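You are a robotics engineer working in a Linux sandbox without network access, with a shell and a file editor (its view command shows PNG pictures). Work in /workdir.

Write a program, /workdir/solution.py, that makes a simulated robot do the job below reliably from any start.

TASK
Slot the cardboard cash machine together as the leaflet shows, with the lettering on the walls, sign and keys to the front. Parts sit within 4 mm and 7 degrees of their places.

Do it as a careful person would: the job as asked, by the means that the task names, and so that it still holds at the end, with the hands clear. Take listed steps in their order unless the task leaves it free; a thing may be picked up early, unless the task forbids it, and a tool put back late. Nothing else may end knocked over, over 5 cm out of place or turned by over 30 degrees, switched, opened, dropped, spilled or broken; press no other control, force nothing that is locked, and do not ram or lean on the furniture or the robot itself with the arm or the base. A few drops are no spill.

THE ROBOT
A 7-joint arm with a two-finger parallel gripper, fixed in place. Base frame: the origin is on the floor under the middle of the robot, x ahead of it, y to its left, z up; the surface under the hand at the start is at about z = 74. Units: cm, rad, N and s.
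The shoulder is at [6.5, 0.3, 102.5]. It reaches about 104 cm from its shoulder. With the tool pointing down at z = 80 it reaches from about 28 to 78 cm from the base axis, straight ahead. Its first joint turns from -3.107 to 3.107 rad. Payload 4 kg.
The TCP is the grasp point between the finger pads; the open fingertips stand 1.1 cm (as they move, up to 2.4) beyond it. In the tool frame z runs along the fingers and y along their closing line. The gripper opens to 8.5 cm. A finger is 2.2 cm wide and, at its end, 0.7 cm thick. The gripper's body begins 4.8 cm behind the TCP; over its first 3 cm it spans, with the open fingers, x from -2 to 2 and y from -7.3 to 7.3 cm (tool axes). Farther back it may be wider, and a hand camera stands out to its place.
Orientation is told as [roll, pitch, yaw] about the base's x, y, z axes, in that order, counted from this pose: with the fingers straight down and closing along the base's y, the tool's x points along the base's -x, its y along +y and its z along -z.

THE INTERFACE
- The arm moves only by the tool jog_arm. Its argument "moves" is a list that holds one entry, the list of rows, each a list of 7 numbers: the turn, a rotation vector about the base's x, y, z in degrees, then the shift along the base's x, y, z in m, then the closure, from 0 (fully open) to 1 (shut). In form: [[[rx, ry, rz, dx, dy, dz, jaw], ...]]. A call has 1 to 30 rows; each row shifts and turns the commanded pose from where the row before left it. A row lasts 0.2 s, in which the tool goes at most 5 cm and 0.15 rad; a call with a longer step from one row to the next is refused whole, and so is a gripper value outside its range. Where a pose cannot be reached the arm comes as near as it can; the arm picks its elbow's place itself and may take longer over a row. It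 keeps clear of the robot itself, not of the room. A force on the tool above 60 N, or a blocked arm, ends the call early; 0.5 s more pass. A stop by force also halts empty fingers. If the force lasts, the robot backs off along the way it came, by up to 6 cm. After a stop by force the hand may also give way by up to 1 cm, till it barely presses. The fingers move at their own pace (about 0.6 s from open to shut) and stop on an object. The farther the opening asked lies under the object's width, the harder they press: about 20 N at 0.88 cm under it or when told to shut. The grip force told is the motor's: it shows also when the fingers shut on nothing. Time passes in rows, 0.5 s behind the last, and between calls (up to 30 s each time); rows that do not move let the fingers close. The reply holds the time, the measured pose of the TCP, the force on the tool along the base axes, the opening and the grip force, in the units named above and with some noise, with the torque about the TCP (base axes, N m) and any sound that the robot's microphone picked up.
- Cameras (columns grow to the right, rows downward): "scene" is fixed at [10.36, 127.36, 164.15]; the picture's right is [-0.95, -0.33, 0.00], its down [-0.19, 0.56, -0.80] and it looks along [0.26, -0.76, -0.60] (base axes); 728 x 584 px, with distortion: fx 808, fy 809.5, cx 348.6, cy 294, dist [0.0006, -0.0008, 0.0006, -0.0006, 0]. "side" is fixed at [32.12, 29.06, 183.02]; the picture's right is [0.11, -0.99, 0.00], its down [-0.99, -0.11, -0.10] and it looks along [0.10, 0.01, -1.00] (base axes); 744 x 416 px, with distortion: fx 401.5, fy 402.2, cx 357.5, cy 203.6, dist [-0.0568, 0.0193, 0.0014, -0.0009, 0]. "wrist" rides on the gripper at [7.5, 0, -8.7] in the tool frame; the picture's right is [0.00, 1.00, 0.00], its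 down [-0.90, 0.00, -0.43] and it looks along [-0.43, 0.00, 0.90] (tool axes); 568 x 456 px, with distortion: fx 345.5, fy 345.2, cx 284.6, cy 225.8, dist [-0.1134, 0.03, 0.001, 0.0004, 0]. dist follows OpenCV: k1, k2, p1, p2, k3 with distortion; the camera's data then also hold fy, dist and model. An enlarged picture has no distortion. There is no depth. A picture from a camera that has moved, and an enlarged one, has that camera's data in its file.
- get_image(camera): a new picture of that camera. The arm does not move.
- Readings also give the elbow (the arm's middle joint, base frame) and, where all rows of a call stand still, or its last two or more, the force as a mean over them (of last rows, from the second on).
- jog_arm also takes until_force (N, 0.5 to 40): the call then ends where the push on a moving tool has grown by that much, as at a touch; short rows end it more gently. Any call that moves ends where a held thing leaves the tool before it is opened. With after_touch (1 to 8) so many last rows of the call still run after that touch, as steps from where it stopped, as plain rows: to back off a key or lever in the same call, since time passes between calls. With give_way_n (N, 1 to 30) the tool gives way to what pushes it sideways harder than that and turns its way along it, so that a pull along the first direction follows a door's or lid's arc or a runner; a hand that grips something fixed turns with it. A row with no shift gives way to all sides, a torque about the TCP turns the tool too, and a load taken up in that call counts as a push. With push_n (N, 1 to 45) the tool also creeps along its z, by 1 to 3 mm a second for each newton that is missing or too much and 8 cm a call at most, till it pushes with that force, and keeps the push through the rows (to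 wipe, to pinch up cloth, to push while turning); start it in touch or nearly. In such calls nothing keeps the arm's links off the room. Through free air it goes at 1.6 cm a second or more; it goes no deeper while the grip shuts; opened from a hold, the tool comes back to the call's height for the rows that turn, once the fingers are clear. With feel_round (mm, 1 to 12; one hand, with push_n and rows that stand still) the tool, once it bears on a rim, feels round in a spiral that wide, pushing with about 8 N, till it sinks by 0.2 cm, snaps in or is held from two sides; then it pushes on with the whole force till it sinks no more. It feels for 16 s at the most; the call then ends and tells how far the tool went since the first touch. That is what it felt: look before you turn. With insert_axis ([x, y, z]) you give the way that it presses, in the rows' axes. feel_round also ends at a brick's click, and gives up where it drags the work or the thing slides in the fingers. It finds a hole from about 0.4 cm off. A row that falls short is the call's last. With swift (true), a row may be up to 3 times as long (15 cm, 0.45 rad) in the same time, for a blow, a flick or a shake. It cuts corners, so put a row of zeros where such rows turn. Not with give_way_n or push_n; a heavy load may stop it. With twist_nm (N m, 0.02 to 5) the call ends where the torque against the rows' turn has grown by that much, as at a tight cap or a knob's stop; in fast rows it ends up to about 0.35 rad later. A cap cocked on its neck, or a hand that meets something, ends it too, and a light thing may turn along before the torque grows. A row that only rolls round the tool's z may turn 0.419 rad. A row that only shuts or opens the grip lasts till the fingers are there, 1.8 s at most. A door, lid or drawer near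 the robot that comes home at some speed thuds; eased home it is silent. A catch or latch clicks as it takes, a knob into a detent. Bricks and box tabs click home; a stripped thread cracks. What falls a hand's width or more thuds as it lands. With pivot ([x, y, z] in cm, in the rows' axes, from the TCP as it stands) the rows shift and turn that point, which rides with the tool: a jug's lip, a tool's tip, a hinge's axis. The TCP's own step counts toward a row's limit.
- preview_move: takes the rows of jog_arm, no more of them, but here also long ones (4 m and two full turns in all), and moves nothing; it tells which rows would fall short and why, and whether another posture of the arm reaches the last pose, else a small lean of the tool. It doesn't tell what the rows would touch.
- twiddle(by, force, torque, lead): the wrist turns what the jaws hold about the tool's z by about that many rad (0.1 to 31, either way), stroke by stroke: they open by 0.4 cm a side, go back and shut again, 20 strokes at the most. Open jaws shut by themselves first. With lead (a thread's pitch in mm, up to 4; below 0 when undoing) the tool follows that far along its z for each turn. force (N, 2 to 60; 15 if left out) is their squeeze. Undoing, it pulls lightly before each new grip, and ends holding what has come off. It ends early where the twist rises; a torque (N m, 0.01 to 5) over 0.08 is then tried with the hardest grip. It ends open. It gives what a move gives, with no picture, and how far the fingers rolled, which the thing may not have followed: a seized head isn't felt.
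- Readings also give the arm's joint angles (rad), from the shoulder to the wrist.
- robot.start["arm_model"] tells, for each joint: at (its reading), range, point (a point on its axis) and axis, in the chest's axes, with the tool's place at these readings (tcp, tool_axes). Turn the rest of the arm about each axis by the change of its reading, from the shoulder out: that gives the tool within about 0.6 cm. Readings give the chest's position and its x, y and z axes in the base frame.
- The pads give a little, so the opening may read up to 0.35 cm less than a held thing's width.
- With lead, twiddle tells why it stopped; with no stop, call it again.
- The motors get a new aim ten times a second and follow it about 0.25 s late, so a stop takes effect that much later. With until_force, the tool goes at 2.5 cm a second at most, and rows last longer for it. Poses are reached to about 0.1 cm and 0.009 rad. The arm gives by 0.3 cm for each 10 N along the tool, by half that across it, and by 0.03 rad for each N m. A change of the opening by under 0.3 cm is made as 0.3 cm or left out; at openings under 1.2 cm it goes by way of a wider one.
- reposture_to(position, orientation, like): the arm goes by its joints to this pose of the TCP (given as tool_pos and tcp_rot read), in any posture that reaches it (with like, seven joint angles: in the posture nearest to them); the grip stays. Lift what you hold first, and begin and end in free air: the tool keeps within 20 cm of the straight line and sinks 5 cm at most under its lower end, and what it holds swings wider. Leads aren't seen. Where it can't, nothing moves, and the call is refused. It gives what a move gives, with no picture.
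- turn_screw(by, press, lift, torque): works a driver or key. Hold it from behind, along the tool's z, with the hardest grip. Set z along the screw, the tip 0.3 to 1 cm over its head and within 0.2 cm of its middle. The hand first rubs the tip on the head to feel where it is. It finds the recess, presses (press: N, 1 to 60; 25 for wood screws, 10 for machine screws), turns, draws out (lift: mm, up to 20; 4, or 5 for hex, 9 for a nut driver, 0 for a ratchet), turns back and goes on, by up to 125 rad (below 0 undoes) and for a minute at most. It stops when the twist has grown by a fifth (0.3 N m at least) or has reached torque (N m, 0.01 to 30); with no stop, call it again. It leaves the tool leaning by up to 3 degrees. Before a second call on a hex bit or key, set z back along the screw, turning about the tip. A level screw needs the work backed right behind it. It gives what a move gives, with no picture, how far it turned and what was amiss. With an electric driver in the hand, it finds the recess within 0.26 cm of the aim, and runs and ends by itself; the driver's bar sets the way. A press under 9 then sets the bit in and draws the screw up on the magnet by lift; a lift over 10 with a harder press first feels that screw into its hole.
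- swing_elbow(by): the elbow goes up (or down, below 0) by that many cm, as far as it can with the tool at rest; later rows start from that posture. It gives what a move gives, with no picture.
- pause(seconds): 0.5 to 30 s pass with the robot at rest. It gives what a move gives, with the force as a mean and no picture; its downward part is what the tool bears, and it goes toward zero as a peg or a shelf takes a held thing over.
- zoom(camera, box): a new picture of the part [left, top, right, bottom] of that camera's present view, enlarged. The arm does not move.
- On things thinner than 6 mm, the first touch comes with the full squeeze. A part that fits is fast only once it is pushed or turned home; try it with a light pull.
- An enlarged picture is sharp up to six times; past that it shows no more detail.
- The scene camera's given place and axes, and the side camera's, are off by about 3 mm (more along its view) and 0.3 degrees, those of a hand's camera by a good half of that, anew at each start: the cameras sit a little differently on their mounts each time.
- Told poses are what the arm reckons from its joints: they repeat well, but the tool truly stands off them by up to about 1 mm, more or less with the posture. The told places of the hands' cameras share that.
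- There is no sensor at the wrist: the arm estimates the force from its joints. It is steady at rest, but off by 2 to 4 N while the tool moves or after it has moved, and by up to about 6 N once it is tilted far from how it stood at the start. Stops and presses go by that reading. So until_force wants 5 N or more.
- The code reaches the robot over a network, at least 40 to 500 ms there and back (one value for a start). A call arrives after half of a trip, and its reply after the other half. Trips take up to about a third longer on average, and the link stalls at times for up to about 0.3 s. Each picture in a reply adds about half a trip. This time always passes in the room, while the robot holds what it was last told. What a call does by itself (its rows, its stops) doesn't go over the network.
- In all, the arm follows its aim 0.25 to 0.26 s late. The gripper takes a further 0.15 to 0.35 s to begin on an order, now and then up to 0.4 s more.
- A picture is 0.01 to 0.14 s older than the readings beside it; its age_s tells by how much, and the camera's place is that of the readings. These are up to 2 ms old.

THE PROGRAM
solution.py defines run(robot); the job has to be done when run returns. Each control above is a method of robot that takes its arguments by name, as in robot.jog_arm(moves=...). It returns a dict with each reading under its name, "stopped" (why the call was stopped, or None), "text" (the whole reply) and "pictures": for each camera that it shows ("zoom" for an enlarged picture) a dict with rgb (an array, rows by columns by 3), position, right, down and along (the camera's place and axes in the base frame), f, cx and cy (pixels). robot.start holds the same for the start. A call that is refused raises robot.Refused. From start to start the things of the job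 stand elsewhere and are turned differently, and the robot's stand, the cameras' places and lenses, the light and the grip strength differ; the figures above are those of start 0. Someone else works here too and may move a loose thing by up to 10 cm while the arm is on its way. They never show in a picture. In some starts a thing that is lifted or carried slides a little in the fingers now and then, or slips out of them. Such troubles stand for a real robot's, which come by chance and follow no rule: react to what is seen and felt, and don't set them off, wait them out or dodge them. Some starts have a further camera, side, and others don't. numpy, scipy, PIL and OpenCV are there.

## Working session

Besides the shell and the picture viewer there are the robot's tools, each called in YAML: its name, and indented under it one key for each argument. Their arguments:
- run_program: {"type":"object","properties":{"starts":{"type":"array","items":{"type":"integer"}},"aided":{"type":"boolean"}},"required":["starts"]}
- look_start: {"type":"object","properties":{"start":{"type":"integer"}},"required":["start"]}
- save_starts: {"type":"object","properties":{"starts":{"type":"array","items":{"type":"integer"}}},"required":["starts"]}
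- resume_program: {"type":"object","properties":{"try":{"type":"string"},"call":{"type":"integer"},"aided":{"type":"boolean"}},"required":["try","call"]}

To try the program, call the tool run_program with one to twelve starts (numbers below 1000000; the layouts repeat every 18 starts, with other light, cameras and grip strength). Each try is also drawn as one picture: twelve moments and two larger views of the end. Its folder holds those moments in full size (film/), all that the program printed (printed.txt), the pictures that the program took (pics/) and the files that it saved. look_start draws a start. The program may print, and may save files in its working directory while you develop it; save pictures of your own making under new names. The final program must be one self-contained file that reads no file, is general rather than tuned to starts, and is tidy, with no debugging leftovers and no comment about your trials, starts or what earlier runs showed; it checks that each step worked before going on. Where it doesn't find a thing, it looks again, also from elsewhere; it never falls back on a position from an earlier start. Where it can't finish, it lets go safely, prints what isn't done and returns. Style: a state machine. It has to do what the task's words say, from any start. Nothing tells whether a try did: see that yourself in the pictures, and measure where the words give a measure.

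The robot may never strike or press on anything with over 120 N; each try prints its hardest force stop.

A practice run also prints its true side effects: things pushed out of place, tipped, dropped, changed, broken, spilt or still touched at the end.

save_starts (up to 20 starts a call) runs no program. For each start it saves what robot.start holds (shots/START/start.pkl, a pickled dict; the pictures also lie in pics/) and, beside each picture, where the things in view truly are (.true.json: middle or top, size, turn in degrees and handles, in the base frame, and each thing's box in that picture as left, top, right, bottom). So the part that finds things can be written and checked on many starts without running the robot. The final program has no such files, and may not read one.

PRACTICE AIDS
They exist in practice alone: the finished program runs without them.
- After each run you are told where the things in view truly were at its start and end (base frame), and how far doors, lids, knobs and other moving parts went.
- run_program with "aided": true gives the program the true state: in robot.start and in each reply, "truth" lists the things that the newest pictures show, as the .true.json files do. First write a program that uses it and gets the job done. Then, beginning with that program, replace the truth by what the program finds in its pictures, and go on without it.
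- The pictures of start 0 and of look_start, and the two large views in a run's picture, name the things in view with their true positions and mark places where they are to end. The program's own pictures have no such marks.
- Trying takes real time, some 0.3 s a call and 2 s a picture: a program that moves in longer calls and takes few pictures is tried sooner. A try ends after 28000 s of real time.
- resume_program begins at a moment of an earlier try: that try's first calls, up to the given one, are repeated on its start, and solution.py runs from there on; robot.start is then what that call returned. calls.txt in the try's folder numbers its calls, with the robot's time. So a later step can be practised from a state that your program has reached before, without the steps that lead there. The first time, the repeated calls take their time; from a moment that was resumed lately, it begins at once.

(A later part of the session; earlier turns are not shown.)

```bash
cd /workdir; ls; wc -l src/*.py; ls runs | tail -30
```

```text
ba.py
brief.py
build.py
cal0.pkl
cal1.pkl
dev.py
e1.py
e2.py
e3.py
e4.py
e5.py
e6.py
e7.py
ed1.py
ed2.py
ed3.py
ed4.py
ed5.py
ed6.py
ends.py
firsts.py
hooks.py
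kin.py
lib0.py
mktail.py
montage.py
mv.py
ortho.py
pics
replay.py
runs
seg.sh
shots
solution.py
src
src_015
src_016
src_017
src_019
src_022
src_024
src_026
src_028
start0
sub.py
t1.py
t10.py
t11.py
t12.py
t13.py
t14.py
t15.py
t16.py
t17.py
t18.py
t19.py
t2.py
t20.py
t21.py
t22.py
t23.py
t24.py
t25.py
t26.py
t27.py
t28.py
t29.py
t3.py
t30.py
t31.py
t32.py
t33.py
t34.py
t35.py
t36.py
t37.py
t38.py
t39.py
t4.py
t40.py
t41.py
t42.py
t43.py
t44.pkl
t44.py
t45.py
t46.py
t47.py
t48.py
t49.py
t5.py
t50.py
t51.py
t52.py
t53.py
t54.py
t55.py
t56.py
t57.py
t58.py
t59.py
t6.py
t60.py
t7.py
t8.py
t9.py
tail1.py
tail2.py
tail3.py
unused.py
v
x1.py
x2.py
x3.py
   310 src/a_geom.py
   229 src/b_parts.py
   205 src/c_vision.py
   224 src/d_arm.py
   116 src/e_plan.py
   160 src/e_qgrasp.py
   288 src/f_find.py
   805 src/g_job.py
     7 src/z_run.py
  2344 total
027_start83
027_start87
028_start100
028_start102
028_start103
028_start104
028_start105
028_start106
028_start107
028_start111
028_start91
028_start92
028_start97
028_start98
029_start91
030_start91
031_start107
032_start107
033_start112
033_start113
033_start114
033_start115
033_start116
033_start117
033_start118
033_start119
033_start120
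033_start121
033_start122
033_start123
```

```bash
cd /workdir; cat src/f_find.py
```

```text
# ----------------------------------------------------------------------------
# Finding things
# ----------------------------------------------------------------------------

def racked():
    """The kit as it is laid out on its mat, in its own frame."""
    return [(BASE, np.eye(4)), (CUTTING_MAT, np.eye(4)), *((p.shape, p.rack) for p in PARTS if p.rack is not None)]


def find_kit(view):
    """The kit's rough pose, from the blue mat with the brown base on it."""
    xs, ys = np.arange(-70.0, 130), np.arange(-130.0, 130)
    ground = np.stack([*np.meshgrid(xs, ys), np.full((len(ys), len(xs)), SURFACE + 1.5)], -1)
    pixels = view.project(ground)
    rgb = view.sample(pixels) + 8
    blue = np.log(rgb[..., 2] / rgb[..., 0])
    shown = view.shows(pixels)
    blue = (shown & (blue > np.mean(np.percentile(blue[shown], (80, 99.3))))).astype(np.float32)
    around = np.stack([*np.meshgrid(np.arange(-50.0, 51), np.arange(-50.0, 51)), np.zeros((101, 101))], -1)
    guesses = []
    for heading in range(0, 360, 3):
        p = around @ turn(Z, heading)

        def inside(shape, margin):
            return ((p > shape.low - margin) & (p < shape.high + margin))[..., :2].all(-1)

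        template = 3.0 * inside(CUTTING_MAT, 0) - 2.0 * inside(CUTTING_MAT, 8) - 4.0 * inside(BASE, 0)
        _, score, _, (i, j) = cv2.minMaxLoc(cv2.matchTemplate(blue, template.astype(np.float32), cv2.TM_CCORR))
        guesses.append((-score, xs[i + 50], ys[j + 50], heading))
    kit, fits = Group(racked()), []
    for _, x, y, heading in sorted(guesses)[:4]:
        guess = pose((x, y, SURFACE - TABLE), turn(Z, heading))
        rough = Fit(kit, guess, spread((1.5, 1.5, 0.2), (0.1, 0.1, 3)), [view], most=700)
        fits.append(Fit(kit, rough.T, spread(0.3, (0.2, 0.2, 0.4)), [view], most=700))
    return max(fits, key=lambda fit: fit.support)


# Ranges of log(red / green), log(blue / green) and log(brightness), counted from the mat's colour.
COLOURS = {
    'red': ((0.52, 9), (-0.55, 0.25), (-1.3, 9)),
    'yellow': ((0.15, 0.55), (-9, -0.72), (-0.8, 9)),
    'green': ((-0.4, 0.14), (-9, -0.75), (-0.3, 9)),
    'mint': ((-0.05, 0.17), (-0.65, -0.3), (-0.9, 9)),
    'blue': ((-9, -0.1), (-0.1, 0.4), (0.0, 9)),
    'teal': ((-0.06, 0.17), (-0.36, -0.13), (-0.6, 9)),
    'purple': ((0.25, 0.9), (0.1, 9), (-1.2, 9)),
    'orange': ((0.45, 1.1), (-1.1, -0.45), (-0.9, 9)),
    'card': ((0.22, 0.62), (-0.85, -0.36), (-1.3, 9)),
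    'white': ((0.06, 0.33), (-0.38, -0.12), (-0.5, 9)),
    'grey': ((0.08, 0.42), (-0.42, -0.04), (-9, 9)),
}


def remembered(method):
    """Keep a method's results in the memory of its object."""
    def recall(self, key):
        if (method, key) not in self.memory:
            self.memory[method, key] = method(self, key)
        return self.memory[method, key]
    return recall


class Clues:
    """What a view shows of parts that are looked for: colours, and edges that no known body accounts for."""

    def __init__(self, view, kit, bodies):
        self.view, self.kit, self.bodies, self.memory = view, kit, bodies, {}
        logs = np.log(view.rgb + 8)
        tone = np.stack([logs[..., 0] - logs[..., 1], logs[..., 2] - logs[..., 1], logs.max(2)], -1)
        ground = apply(kit, grid(CUTTING_MAT.low, CUTTING_MAT.high, 1.0, MAT))
        pixels = view.project(ground)[view.sees(ground, bodies)]
        mat = view.sample(pixels[None], tone)[0] if len(pixels) else np.zeros((0, 3))
        mat = mat[mat[:, 1] - mat[:, 0] > 0.15]
        self.tone = tone - np.float32(np.median(mat, 0) if len(mat) > 10 else (-0.14, 0.17, 4.8))
        self.per_cm = view.f[0] / norm(view.onto(view.size / 2, kit[2, 3] + MAT) - view.eye)

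    @remembered
    def tint(self, colour):
        """How well each pixel goes with a colour, from -1 to 1. An overexposed one goes weakly with many."""
        low, high = np.float32(COLOURS[colour]).T
        clipped = np.float32(0.3) * (self.view.rgb > 247)
        fits, may_fit = (np.minimum(self.tone + c[..., [0, 2, 1]] - low, high - self.tone + c[..., 1:2]).min(2) / 0.04
                         for c in (0 * clipped, clipped))
        most = self.standing_out() if colour == 'white' else 1 - 1.5 * clipped[..., 1]
        return np.float32(np.maximum(fits, may_fit.clip(-1, 0.4)).clip(-1, most))

    @remembered
    def new_tint(self, colour):
        """The same, without what the known bodies explain. Beyond the mat, much looks like card."""
        def cover(points, value):
            cv2.fillConvexPoly(most, cv2.convexHull(self.view.project(points).clip(-9e3, 9e3).astype(np.int32)), value)

        most = np.full_like(self.tint(colour), colour != 'card')
        around = apply(self.kit, grid(CUTTING_MAT.low - 2, CUTTING_MAT.high + 2, 1.0, MAT))
        cover(around[apply(inv(self.view.T), around)[:, 2] > 5], 1)
        for shape, T in self.bodies[2:]:
            for prism in (p for p in shape.prisms if p.colour == colour):
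                cover(apply(T, Shape(prism).corners), 0)
        return np.minimum(self.tint(colour), most)

    def standing_out(self):
        """How much brighter each pixel is than any long stretch of the picture that it lies in."""
        light = self.tone[..., 2].astype(np.float32)
        small = cv2.resize(light, None, fx=4 / self.per_cm, fy=4 / self.per_cm, interpolation=cv2.INTER_AREA)
        ground = np.full_like(small, -9)
        for a in np.radians(np.arange(0, 180, 15)):
            dx, dy = round(14 * np.cos(a)), round(14 * np.sin(a))
            line = cv2.line(np.zeros((29, 29), np.uint8), (14 - dx, 14 - dy), (14 + dx, 14 + dy), 1)
            ground = np.maximum(ground, cv2.morphologyEx(small, cv2.MORPH_OPEN, line))
        return ((light - cv2.resize(ground, light.shape[::-1]) - 0.05) / 0.08).clip(-0.1, 1)

    @cached_property
    def new_edges(self):
        """The strength of unexplained edges in eight directions, at 8 pixels a centimetre."""
        scale = 8 / self.per_cm
        rgb = cv2.resize(self.view.rgb, None, fx=scale, fy=scale, interpolation=cv2.INTER_AREA)
        dx, dy = (cv2.Sobel(rgb, -1, k, 1 - k) / 4 / (rgb.mean(2, keepdims=True) + 60) for k in (1, 0))
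        across = np.array([norm(dy * np.cos(a) - dx * np.sin(a), axis=2) for a in np.arange(8) * np.pi / 8])
        contrast = (across - 1.5 * np.roll(across, 4, 0) - 0.02).clip(0)
        unknown, points = np.ones(rgb.shape[:2], np.float32), Group(self.bodies[1:]).edges[:, 0]
        for pixel in self.view.project(points[self.view.sees(points, self.bodies)]) * scale:
            cv2.circle(unknown, pixel.astype(int).tolist(), 2, 0, -1)
        return (contrast / (contrast + 0.08) * unknown).astype(np.float16)

    @remembered
    def lines(self, slack):
        """The new edges, widened by so many pixels."""
        disc = cv2.getStructuringElement(cv2.MORPH_ELLIPSE, (2 * slack + 1,) * 2)
        wide = np.array([cv2.GaussianBlur(cv2.dilate(np.float32(e), disc), (0, 0), slack / 2) for e in self.new_edges])
        return np.float16(wide - 0.5 * wide.mean(0))

    def match(self, shape, poses, tint):
        """For each pose: the share of the shape's skin that shows its colour, less the share that does not."""
        rows, colours = shape.skin
        chosen = thinned(np.flatnonzero(colours != 'any'), 160)
        (points, normals), colours = rows[chosen].transpose(1, 0, 2), colours[chosen]
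        R, p = poses[:, :3, :3], poses[:, :3, 3]
        facing = (np.einsum('nij,ni->nj', R, unit(self.view.eye - p)) @ normals.T).clip(0)
        pixels = self.view.project(points @ R.transpose(0, 2, 1) + p[:, None])
        facing *= self.view.shows(pixels) * np.where(np.isin(colours, ('green', 'blue')), 3, 1)
        return sum((self.view.sample(pixels[:, colours == c], tint(c)) * facing[:, colours == c]).sum(1)
                   for c in set(colours)) * 4 / len(points)

    def outline(self, shape, poses, slack):
        """For each pose: how well new edges run along the shape's outline."""
        p, along, n1, n2 = thinned(shape.edges, 499).transpose(1, 0, 2)
        to_eye = np.einsum('nij,ni->nj', poses[:, :3, :3], self.view.eye - poses[:, :3, 3])
        n, i = thinned(np.argwhere((to_eye @ n1.T) * (to_eye @ n2.T) < 0), 50 * len(poses)).T
        a, b = (self.view.project(np.einsum('nij,nj->ni', poses[n, :3, :3], q) + poses[n, :3, 3])
                for q in (p[i], p[i] + 0.1 * along[i]))
        lines, shown = self.lines(slack), self.view.shows(a)
        u, v = (a * shown[:, None] * 8 / self.per_cm).astype(int).clip(0, np.array(lines.shape[:0:-1]) - 1).T
        found = lines[np.rint(np.arctan2(*(b - a).T[::-1]) * 8 / np.pi).astype(int) % 8, v, u] * shown
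        return np.bincount(n, found, len(poses)) / np.bincount(n, minlength=len(poses)).clip(1)


def grid(low, high, spacing, z):
    x, y = np.meshgrid(*(np.arange(low[i], high[i], spacing) for i in (0, 1)))
    return np.c_[x.ravel(), y.ravel(), np.full(x.size, z)]


ATTITUDES = [np.eye(3), turn(Y, 90), turn(X, 90), turn(Y, -90), turn(X, -90), turn(X, 180)]


class Relief:
    """The heights, in the kit's frame, on which a part can come to rest: the table, the mat and the bodies.

    What juts out high above the machine's sides is left out, since a part can lie under it.
    """

    def __init__(self, kit, bodies):
        self.heights = np.full((640, 640), TABLE, np.float32)
        for shape, T in bodies:
            if shape is not ROOM:
                points = apply(inv(kit) @ T, np.vstack([shape.edges[:, 0], shape.skin[0][:, 0]]))
                points = points[(points[:, 2] < 5) | (np.abs(np.abs(points[:, 1]) - 9.6) > 0.75)]
                np.maximum.at(self.heights, self.cells(points), points[:, 2])
        self.heights = cv2.morphologyEx(self.heights, cv2.MORPH_CLOSE, np.ones((7, 7)))

    @staticmethod
    def cells(points):
        return tuple((4 * points[..., k] + 320).astype(int).clip(0, 639) for k in (0, 1))

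    def under(self, points):
        return self.heights[self.cells(points)]

    def rest(self, shape, poses, tilts=()):
        """The poses lowered till the shape touches, and tilted by these angles where that lets it sink."""
        points = np.vstack([thinned(shape.edges[:, 0], 120), thinned(shape.skin[0][:, 0], 80)]) - shape.middle

        def lowered(R):
            arms = points @ R.transpose(0, 2, 1)
            needs = self.under(arms + poses[:, None, :3, 3]) - arms[..., 2]
            return arms, needs, needs.max(1)

        poses = poses @ pose(shape.middle)
        arms, needs, poses[:, 2, 3] = lowered(poses[:, :3, :3])
        for angle in np.radians(tilts):
            bearing = (needs - poses[:, 2:3, 3] + angle * points.std()).clip(0)
            axes = unit(np.cross(np.einsum('nk,nki->ni', bearing, arms), Z))
            R = Rotation.from_rotvec(angle * axes).as_matrix() @ poses[:, :3, :3]
            tried = lowered(R)
            lower = tried[2] < poses[:, 2, 3]
            for old, new in zip((poses[:, :3, :3], arms, needs, poses[:, 2, 3]), (R, *tried)):
                old[lower] = new[lower]
        return poses @ pose(-shape.middle)


def spots(colour, height, clues, relief):
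    """Places of the kit's frame that newly show a colour at a height above the relief, the likeliest first."""
    points = grid(CUTTING_MAT.low - 14, CUTTING_MAT.high + 14, 0.5, 0)
    points[:, 2] = relief.under(points) + height
    total, seen = np.zeros(len(points)), np.zeros(len(points))
    for c in clues:
        fits = c.new_tint(colour).clip(0)
        peak = cv2.GaussianBlur(fits, (0, 0), 0.6 * c.per_cm) - cv2.blur(fits, (int(14 * c.per_cm),) * 2)
        pixels = c.view.project(apply(c.kit, points))
        shown = c.view.shows(pixels)
        total[shown] += peak[tuple(pixels[shown].astype(int).T[::-1])]
        seen += shown
    worth = total / (seen + 0.7)
    points, found = points[np.argsort(-worth)[:np.sum(worth > 0.06)]], []
    while len(points) and len(found) < 3:
        found.append(points[0])
        points = points[norm((points - points[0])[:, :2], axis=1) > 3]
    return found


def guesses(shape, attitude, spot, doubt, clues, relief):
    """Resting poses that best explain the clues, with the origin of the attitude within a doubt of a spot."""
    rng, kit = np.random.default_rng(0), clues[0].kit
    around = apply(kit, spot + doubt * np.array([X, -X, Y, -Y, 0 * Z]))
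    clues = sorted(clues, key=lambda c: -c.view.sees(around, c.bodies).sum() - c.per_cm / 100)[:4]

    def scattered(poses, copies, shift, lean, twist):
        poses = np.repeat(poses, copies, 0)
        turns = rng.normal(size=(len(poses), 3)) * np.radians([lean, lean, twist])
        poses[:, :3, :3] = Rotation.from_rotvec(turns).as_matrix() @ poses[:, :3, :3]
        poses[:, :2, 3] += rng.normal(size=(len(poses), 2)) * shift
        return poses

    poses = np.array([pose(spot, turn(Z, heading)) @ attitude for heading in range(0, 360, 15)])
    fine = 25 / norm(shape.high - shape.low)
    for copies, shift, lean, twist, tilts, slack, kept in (
            (round(45 * doubt), doubt, 3, 7, (25, 15, 8, 4), 5, 40), (20, 0.6, 6, 2 * fine, (8, 4, 2), 3, 16),
            (25, 0.25, 3, fine, (3, 1.5), 2, 10), (25, 0.1, 1.5, 0.4 * fine, (1,), 1, 3)):
        poses = relief.rest(shape, np.vstack([poses, scattered(poses, copies, shift, lean, twist)]), tilts)
        score = sum(c.match(shape, kit @ poses, c.new_tint).clip(0) + 2 * c.outline(shape, kit @ poses, slack)
                    for c in clues)
        order, best = np.argsort(-score), []
        while len(order) and len(best) < kept:
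            best.append(order[0])
            order = order[norm((poses[order] - poses[order[0]]) * (4, 4, 4, 1), axis=(1, 2)) > 0.8]
        poses = poses[best]
    return list(zip(score[best], kit @ poses))


def likeness(shape, fit, clues):
    """How well a fitted shape agrees with the views, in its edges and in its colours: about 1 at best."""
    matches = sorted(c.match(shape, fit.T[None], c.tint)[0] for c in clues)
    return fit.support * np.interp(np.mean(matches[-2:]), (-0.3, 0.15, 1.5), (0, 0.9, 1.2))


def conviction(shape, fit, clues):
    """The likeness, weighed with how much of the outline no other body accounts for."""
    outlines = sorted(c.outline(shape, fit.T[None], 1)[0] for c in clues)
    return 0.75 * likeness(shape, fit, clues) + 0.45 * np.mean(outlines[-2:]) + 0.015 * (fit.T[2, 2] > 0.9)


def search(shape, clues, sites):
    """For each attitude: fits of a shape that lies where its colours show, or near one of the sites."""
    bodies, views = clues[0].bodies, [c.view for c in clues]
    relief, obstacles = Relief(clues[0].kit, bodies), Obstacles(bodies)
    rows, colours = shape.skin
    for R in ATTITUDES:
        on_top = colours[rows[:, 1] @ R[2] > 0.5]
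        colour = next(c for c in COLOURS if c in (colours if set(on_top) == {'any'} else on_top))
        patch = rows[colours == colour, 0] @ R.T
        attitude = pose(-np.r_[patch[:, :2].mean(0), 0], R)
        height = np.percentile(patch[:, 2], 70) - (shape.corners @ R.T)[:, 2].min()
        seeds = [(spot, max(0.9, 0.5 * norm(patch[:, :2].std(0)))) for spot in spots(colour, height, clues, relief)]
        found = [g for spot, doubt in seeds + [(site, 4.5) for site in sites]
                 for g in guesses(shape, attitude, spot, doubt, clues, relief)]
        rough = (Fit(shape, T, spread(0.25, 6), views, bodies, 120) for _, T in sorted(found, key=lambda g: -g[0])[:3])
        fits = (Fit(shape, fit.T, spread(0.1, 3), views, bodies, 120) for fit in rough)
        yield [fit for fit in fits if obstacles.gap(shape, fit.T, 0.1) > -0.4]
```

```bash
cd /workdir; sed -n 1,420p src/g_job.py
```

```text
# ----------------------------------------------------------------------------
# What is known of the work
# ----------------------------------------------------------------------------

class Bench:
    """The kit's pose, and each part's pose in the kit's frame, kept up to date by looking.

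    from_aside: the kit's pose as the scene camera last showed it well.
    leads: poses near which a missing part may be. doubted: poses that a closer look did not bear out.
    """

    def __init__(self, arm, eyes):
        self.arm, self.eyes = arm, eyes
        self.kit = self.from_aside = None
        self.at = {p: p.rack for p in PARTS if p.rack is not None}
        self.fitted, self.leads, self.doubted = set(), defaultdict(list), defaultdict(list)

    def bodies(self, *without, kit=None):
        """Everything that is known to stand on the table, with its pose."""
        kit = self.kit if kit is None else kit
        return [(shape, kit) for shape in (ROOM, CUTTING_MAT, FIXTURES, BASE)] \
            + [(p.shape, kit @ T) for p, T in self.at.items() if p not in without]

    def missing(self):
        return [p for p in PARTS if p not in self.at]

    def loose(self):
        return [p for p, T in self.at.items() if p not in self.fitted and not in_rack(p, T)]

    def lose(self, part):
        self.fitted.discard(part)
        self.leads[part].append(self.at.pop(part))

    def doubt(self, part):
        self.doubted[part].append(self.at[part])
        self.lose(part)

    def take(self, part):
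        del self.at[part]
        self.leads[part], self.doubted[part] = [], []

    def sites(self, part):
        """The points round which a missing part is likely to lie."""
        points = [np.minimum(T[:3, 3], (np.inf, np.inf, 6)) for T in self.leads[part]]
        return points[:1] + [p for p in points[-1:] if norm((p - points[0])[:2]) > 6]

    def set_scene_camera(self, views):
        fit = Fit(Group(racked()), self.kit, spread(0.4, 0.3, pivot=apply(inv(self.kit), views[0].eye)),
                  views, most=500)
        self.eyes.mounts['scene'] = inv(views[0].told) @ self.kit @ inv(fit.T) @ views[0].T
        self.from_aside = self.kit

    def find(self, part, views, least):
        """Search the views for a missing part, and take the best pose if it has the least conviction asked."""
        clues = [Clues(view, self.kit, self.bodies()) for view in views]

        def worth(fit):
            doubts = sum(all(np.less(apart(self.kit @ T, fit.T), (1, 20))) for T in self.doubted[part])
            return conviction(part.shape, fit, clues) - 0.06 * doubts

        found = [(worth(fit), fit.T) for fit in (self.sight(part, at, views) for at in self.leads[part][-3:])]
        if not any(w > SURE + 0.05 for w, _ in found):
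            for fits in search(part.shape, clues, self.sites(part)):
                found += [(worth(fit), fit.T) for fit in fits]
                if not self.leads[part] and any(w > SURE + 0.05 for w, _ in found):
                    break
        best, T = max(found, key=lambda f: f[0], default=(0, None))
        if best > least:
            self.lay(part, T)

    def lay(self, part, T):
        self.at[part] = levelled(part.shape, inv(self.kit) @ T, Relief(self.kit, self.bodies(part)))

    def sight(self, part, at, views):
        """The fit of a part that was last seen at a pose of the kit's frame."""
        shape, upright, foot = part.shape, np.abs(at[2, :3]), part.shape.foot(at)
        hinge = np.abs(np.cross(upright, shape.prisms[0].axes[2]))
        if in_rack(part, at) or (shape in PANELS and hinge.max() > 0.98):
            wide, narrow = (spread(s - 0.5 * s * upright, lean * hinge + 0.3 + 0.4 * upright, pivot=foot)
                            for s, lean in ((0.25, 5), (0.13, 4 if shape is CARD else 0.6)))
        else:
            level = upright.max() > 0.9999
            wide, narrow = (spread((s, s, 0.06 if level else 0.15), (0.2, 0.2, 8 * s) if level else 8 * s, at[:3, :3].T)
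                            for s in (0.4, 0.15))

        def fitted(guess, basis):
            return Fit.best(shape, guess, basis, views, self.bodies(part))

        near = fitted(self.kit @ at, narrow)
        if part.rack is not None and near.support > 0.9:
            return near
        moved = fitted(fitted(self.kit @ at, wide).T, narrow)
        return moved if moved.merit > near.merit + 0.02 * in_rack(part, at) else near

    def confirm(self, part, view):
        """The pose in which a close view shows a part, or None if it is not there.

        Glare and the hand's shadow spoil the colours, so clear edges count for more, above all at a second look.
        """
        fit = self.sight(part, self.at[part], [view])
        if part.rack is not None:
            return fit.T if fit.support > 0.72 else None
        least = 0.5 if fit.support < 0.88 else 0.0 if self.doubted[part] else 0.3
        return fit.T if likeness(part.shape, fit, [Clues(view, self.kit, self.bodies(part))]) >= least else None

    def check_loose(self, view, without):
        """Forget the loose parts that the view shows to be gone from their places."""
        for part in self.loose():
            T, others = self.kit @ self.at[part], self.bodies(part)
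            points = apply(T, thinned(part.shape.edges[:, 0], 60))
            if part is not without and view.sees(points, others).mean() > 0.8:
                if Fit(part.shape, T, spread(0.15, 2), [view], others, 120).support < 0.7:
                    self.lose(part)

    def review(self, views):
        """Strike the parts that the views show to be gone, or out of place, from those that are fitted."""
        for part in (p for p in PARTS if p in self.fitted):
            T, bodies = self.kit @ self.at[part], self.bodies(part)[3:]
            fit = Fit.best(part.shape, T, spread(0.15, 1.5), views, bodies)
            if fit.count < 100 or (fit.support > 0.55 and misplaced(part, inv(self.kit) @ fit.T) < 1.5):
                continue
            still = Fit.best(part.shape, T, spread(0.06, 0.4), views, bodies)
            if max(fit.support, still.support) < 0.55:
                self.lose(part)
            elif fit.merit > still.merit + 0.04:
                self.at[part] = inv(self.kit) @ fit.T
                self.fitted.remove(part)

    def swaying(self):
        """The side walls, as long as they are free to lean."""
        braced = any(p.shape is BACK for p in self.fitted)
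        return [p for p in PARTS if p.shape is SIDE and p in self.fitted and not braced]

    def close_up(self, part, T, stage=None):
        """Views of a part near its place, or near a stage, and the pose of the kit that they show there."""
        at = part.place if stage is None else stage
        point, entry = apply(at, part.shape.foot(at)), part.ways[0][0] if stage is None else Z
        around, corners = np.array([X, -X, Y, -Y]), apply(T, part.shape.corners)
        wrist, scene = (self.eyes.look(name, np.vstack([corners, apply(self.kit, point + entry + r * around)]))
                        for name, r in (('wrist', 6.5), ('scene', 4.5)))
        firm = [p for p in PARTS if p in self.fitted and p not in self.swaying()
                and p.rack is not None and p.shape not in (ROLLER, CARD)]
        frame = Group([(BASE if stage is None else FIXTURES, np.eye(4)), *((p.shape, p.place) for p in firm)])
        others = [(p.shape, self.kit @ at) for p, at in self.at.items() if p not in (*firm, part)]
        others.append((part.shape, T))
        fit = Fit(frame, self.kit, spread((0.15, 0.15, 0.08), (0.08, 0.08, 0.15), pivot=point), [wrist], others, 500)
        kit = fit.T if fit.support > 0.5 else self.kit
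        aside = Fit(frame, kit, spread(0.2, 0.1, pivot=point), [scene], others, 500)
        if max(fit.support, aside.support) < 0.5 and stage is None:
            raise Setback('the machine is not where it was')
        if aside.count > 60:
            if aside.support < 0.6:
                return [wrist], kit
            self.from_aside = aside.T
        scene.T = kit @ inv(self.from_aside) @ scene.T
        return [wrist, scene], kit

    def in_hand(self, part, T, sag, views, kit):
        """The fit of a held part that was at the pose T. The pads set a thin part square, but not a wide one."""
        tool, bodies = inv(T) @ self.arm.tool, self.bodies(kit=kit)[3:]
        axes, middle = tool[:3, :3], apply(tool, (0, 0, tip(self.arm.width) - 0.8))

        def fitted(guess, shift, degrees):
            twist = 0.6 * degrees if self.arm.width > 1 else 0.15
            basis = spread((shift, 0.025, shift), (twist, degrees, twist), axes, middle)
            return Fit.best(part.shape, guess, basis, views, bodies)

        best = fitted(T, 0.08, 0.8)
        far = [(drop, swing, 1.0, 12) for drop in np.arange(1.5, sag - 1, 2.5) for swing in (0, -25, 25)]
        for drop, swing, shift, degrees in ((0, 0, 0.35, 4), (0, 0, 1.0, 12), *far):
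            guess = shifted(T, -drop * Z) @ pose(middle, turn(axes[:, 1], swing)) @ pose(-middle)
            slid = fitted(fitted(guess, shift, degrees).T, 0.08, 0.8)
            if slid.merit > best.merit + 0.04 and (slid.support > 0.8 or not drop):
                best = slid
            if best.support > 0.8:
                break
        return best

    def seat(self, part, T, views, kit):
        """The kit's pose as it would be if the parts that take this one sat just in their places."""
        hosts = [p for p in PARTS if p.name in part.hosts]
        if not hosts:
            return kit
        fit = Fit(Group((p.shape, p.place) for p in hosts), kit,
                  spread((0.05, 0.07, 0.03), (0.05, 0.05, 0.2), pivot=part.place[:3, 3]), views,
                  [*self.bodies(part, *hosts, kit=kit)[3:], (part.shape, T)], 400)
        return fit.T if fit.support > 0.5 else kit

    def sway(self, part, T, views, kit):
        """How far off their places the side walls stand, at the height at which a cross wall meets them."""
        walls, basis = self.swaying(), spread((0.05, 0.03, 0.03), (2, 0.1, 0.2), pivot=-7.2 * Z)
        for wall in walls:
            fit = Fit.best(SIDE, kit @ wall.place, basis, views, [*self.bodies(wall, kit=kit)[3:], (part.shape, T)])
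            if fit.count > 40:
                if fit.support < 0.5:
                    self.lose(wall)
                    raise Setback(f'the {wall.name} is not where it was')
                self.at[wall] = inv(kit) @ fit.T
        leans = np.degrees([self.at[wall][1, 2] for wall in walls])
        if np.ptp(leans) > 3:
            self.fitted.remove(walls[np.abs(leans).argmax()])
            raise Setback('a side wall leans')
        meetings = [np.array([part.place[0, 3], wall.place[1, 3], max(part.gates)]) for wall in walls]
        return np.mean([apply(self.at[w] @ inv(w.place), p) - p for w, p in zip(walls, meetings)], 0)

    def open_ground(self, part):
        """A point of the mat with room round it, at a handy distance from the arm."""
        points = grid(CUTTING_MAT.low + 4, CUTTING_MAT.high - 4, 1.0, MAT)
        above = apply(self.kit, points + Z)
        unhandy = np.abs(norm((above - self.arm.chain.shoulder)[:, :2], axis=1) - 45)
        return points[np.argmax(Obstacles(self.bodies(part)[2:]).gaps(above, 13) - 0.3 * unhandy)]

    def stages(self, part):
        """Sets of poses in which a part can be set down to be taken anew, the most upright first, with their gates."""
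        shape, obstacles, spot = part.shape, Obstacles(self.bodies(part)[2:]), self.open_ground(part)

        def standing(point, turns):
            poses = (self.kit @ pose((*point[:2], MAT - (shape.corners @ R[2]).min()), R) for R in turns)
            return [T for T in poses if obstacles.gap(shape, T, 0.1) > 0.02]

        if shape in PANELS:
            normal = shape.prisms[0].axes[2]
            for angles in ((0,), (90, -90)):
                turns = [H @ turn(normal, angle) for H in HALF_TURNS for angle in angles]
                yield standing(part.rack[:3, 3], turns), {0.9: np.where(normal[:2], 0.08, 0.3)}
        for R in ATTITUDES:
            size = np.abs(R @ (shape.high - shape.low))
            if size[2] < 4 * size[:2].min():
                yield standing(spot, [turn(Z, heading) @ R for heading in range(0, 360, 45)]), OPEN_GROUND


SURE = 0.87
OPEN_GROUND = {1.2: (1, 1)}


def in_rack(part, T):
    return part.rack is not None and all(np.less(apart(part.rack, T), (1.5, 12)))


def levelled(shape, T, relief):
    """The pose made exact, if the shape lies nearly flat on what is under it. A spindle's own turn is free."""
    if shape in SPINDLES:
        axis = np.eye(3)[SPINDLES[shape]]
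        across = np.roll(axis, 1)
        T = T @ pose(R=turn(axis, np.degrees(np.arctan2(T[2, :3] @ np.cross(axis, across), T[2, :3] @ across))))
    k = np.abs(T[2, :3]).argmax()
    up = T[:3, k] * np.sign(T[2, k])
    flat = pose(T[:3, 3], Rotation.align_vectors([Z], [up])[0].as_matrix() @ T[:3, :3])
    flat, tipped_over = (relief.rest(shape, flat[None], tilts)[0] for tilts in ((), (8,)))
    steady = apply(flat - tipped_over, shape.middle)[2] < 0.04
    return flat if steady and up[2] > np.cos(np.radians(10)) and abs(flat[2, 3] - T[2, 3]) < 0.3 else T


def misplaced(part, T):
    """How far a pose in the kit's frame is from the part's place, as a share of what is allowed.

    Sitting proud counts for more than being off to a side.
    """
    shift = norm(np.maximum((T - part.place)[:3, 3], (-np.inf, -np.inf, 0)) * (1, 1, 1.5))
    axis = SPINDLES.get(part.shape)
    angle = min(apart(part.place @ twin, T)[1] for twin in part.twins) if axis is None \
        else np.degrees(np.arccos(min(1, abs(T[axis, axis]))))
    return max(shift / 0.4, angle / 7)


class Hunt:
    """The odds of where a seat truly lies along x and y, counted from where it was seen."""

    PLACES = 0.03 * np.arange(-20, 21)

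    def __init__(self, gates):
        self.gates, self.play = dict(gates), np.min(list(gates.values()), 0)
        r = np.hypot(*np.meshgrid(*(self.PLACES / np.clip(0.55 * p, 0.06, 0.09) for p in self.play), indexing='ij'))
        self.odds = np.exp(-0.5 * r ** 2) + 0.04 * np.exp(-0.5 * (r / 3) ** 2)

    def chances(self, aims, play):
        """Along one axis: the chance that the part goes in, for each aim and each place of the seat."""
        return expit((play - np.abs(np.subtract.outer(aims, self.PLACES))) / 0.025)

    def aim(self):
        along_x, along_y = (self.chances(self.PLACES, p) for p in self.play)
        i, j = np.unravel_index((along_x @ self.odds @ along_y.T).argmax(), self.odds.shape)
        return np.array([self.PLACES[i], self.PLACES[j], 0])

    def caught(self, at, height):
        """Learn from a try that ended at a height: it passed the gates above, and not the next one."""
        for gate, play in sorted(self.gates.items(), reverse=True):
            passed = gate > height + 0.8
            chance = np.outer(*(self.chances(at[i], play[i] * (2 if passed else 1)) for i in (0, 1)))
            if not passed:
                self.odds *= 1 - 0.9 * chance
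                break
            self.odds *= 0.2 + chance
            del self.gates[gate]


# ----------------------------------------------------------------------------
# The job, as a state machine: each state does one step and names the next
# ----------------------------------------------------------------------------

PATIENCE = 10
SLIDING = np.array([1, 0, 1, 0, 1, 0])


class Job:
    """The states, and what they share.

    gripped: the tool's pose when it took the part. held: the part's pose in the tool's frame.
    goal, way: where the part is to go, and how, as last seen.
    """

    def __init__(self, robot):
        self.robot, self.arm = robot, Arm(robot)
        self.eyes, self.pilot = Eyes(robot, self.arm), Pilot(self.arm)
        self.bench = Bench(self.arm, self.eyes)
        self.part = self.grasp = self.gripped = self.held = self.goal = self.way = self.hunt = None
        self.setbacks, self.shunned, self.looks, self.inspected = Counter(), defaultdict(list), 0, True

    def run(self, state):
        while state:
            try:
                state = state()
            except (Setback, self.robot.Refused, ValueError, LookupError, cv2.error) as trouble:
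                print(f'{self.part.name if self.part else "survey"}: {trouble}')
                self.setbacks[self.part] += 1
                hopeless = self.setbacks[self.part] >= PATIENCE + 4
                state = None if state == self.abandon else self.abandon if hopeless else self.recover

    @property
    def staging(self):
        """Whether the part is to be set down elsewhere than in its place."""
        return self.grasp.gates is not None

    @property
    def gates(self):
        return self.grasp.gates or self.part.gates

    def seated(self):
        """Whether the part sits well. A side wall has to stand straight, for the cross walls to meet it."""
        at = self.bench.at[self.part]
        lean = abs(np.degrees(at[1, 2])) / 1.6 * (self.part.shape is SIDE)
        return max(misplaced(self.part, at), lean) < 0.8 + 0.05 * self.setbacks[self.part]

    # Moving

    def vantage(self, point, distance, heading=180):
        """A pose for looking at a point of the kit."""
        kit = self.bench.kit
        ahead = np.degrees(np.arctan2(kit[1, 0], kit[0, 0]))
        return self.pilot.vantage(apply(kit, point), distance, ahead + heading, self.eyes.on_hand)

    def holding(self):
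        return self.held is not None and self.arm.squeeze > 2 and self.arm.width > 0.12

    def check_hold(self):
        if not self.holding():
            raise Setback('it has slipped out of the fingers')

    def sag(self):
        """How much lower the held part could come to hang without leaving the fingers."""
        top = apply(self.arm.tool @ self.held, self.part.shape.corners)[:, 2].max()
        return 1 + max(1, top - apply(self.arm.tool, (0, 0, tip(self.grasp.width)))[2])

    def fly(self, goal, opening=OPEN, then=()):
        if self.held is None:
            self.arm.set_jaw(opening)
            movers, sag = [(hand(round(opening, 1)), np.eye(4))], 0
        else:
            movers, sag = [(hand(self.grasp.width), np.eye(4)), (self.part.shape, self.held)], self.sag()
        arrived = self.pilot.fly(goal, Obstacles(self.bench.bodies()), movers, sag, then)
        if self.held is not None:
            self.check_hold()
        if not arrived:
            raise Setback('the arm was stopped on its way')

    def lower(self):
        """Go straight down until the held part bears on something."""
        self.arm.move(shifted(self.arm.tool, (SURFACE - self.arm.tool[2, 3]) * Z), stride=0.4, until_force=6)

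    def backed_off(self, tool, T):
        """The tool's pose drawn back until its fingers are clear of the part at the pose T."""
        part = Obstacles([(self.part.shape, T)])
        poses = [tool @ pose((0, 0, -back)) for back in np.arange(1.0, 10, 0.5)]
        return next((P for P in poses if room(part, 0, [P]) >= 0.5), poses[-1]) @ pose((0, 0, -1.2))

    def set_out(self):
        self.goal, self.way, self.hunt, self.looks = self.grasp.goal, self.grasp.way, Hunt(self.gates), 0

    def way_out(self):
        """The direction in which the held part left where it was."""
        up = self.grasp.taken[:3, 2]
        return up if up[2] > 0.975 else Z

    def offset(self):
        """Where the held part's foot is, counted from its goal."""
        foot = self.part.shape.foot(self.goal)
        return apply(self.arm.tool @ self.held, foot) - apply(self.goal, foot)

    def astray(self):
        """How far the held part's foot is beside its way."""
        return self.offset() - along(self.way, self.offset()[2])

    def engaged(self):
        """Whether the held part is so far into its seat that drawing it out might lift its neighbours."""
        return not self.staging and self.offset()[2] < max(self.part.gates) - 0.8 and norm(self.astray()) < 0.7

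    def passable(self):
        """Whether the arm can take the part along its way as it now sits in the fingers."""
        tools = [shifted(self.goal @ inv(self.held), d) for d in (self.way[0] + 0.5 * Z, *self.way)]
        return self.arm.reaches(tools) and room(Obstacles(self.bench.bodies()), self.grasp.width, tools[::-1]) > -0.05

    def steer(self, offsets, square=False, wobble=0.0, **options):
        """Take the held part's foot through offsets from its goal.

        square: also turn the part as it is to sit. wobble: twist it to and fro by so many degrees on the way.
        """
        R, foot = (self.goal if square else self.arm.tool @ self.held)[:3, :3], self.part.shape.foot(self.goal)
        twists = wobble * np.sin(np.linspace(0, 2 * np.pi, len(offsets)))
```

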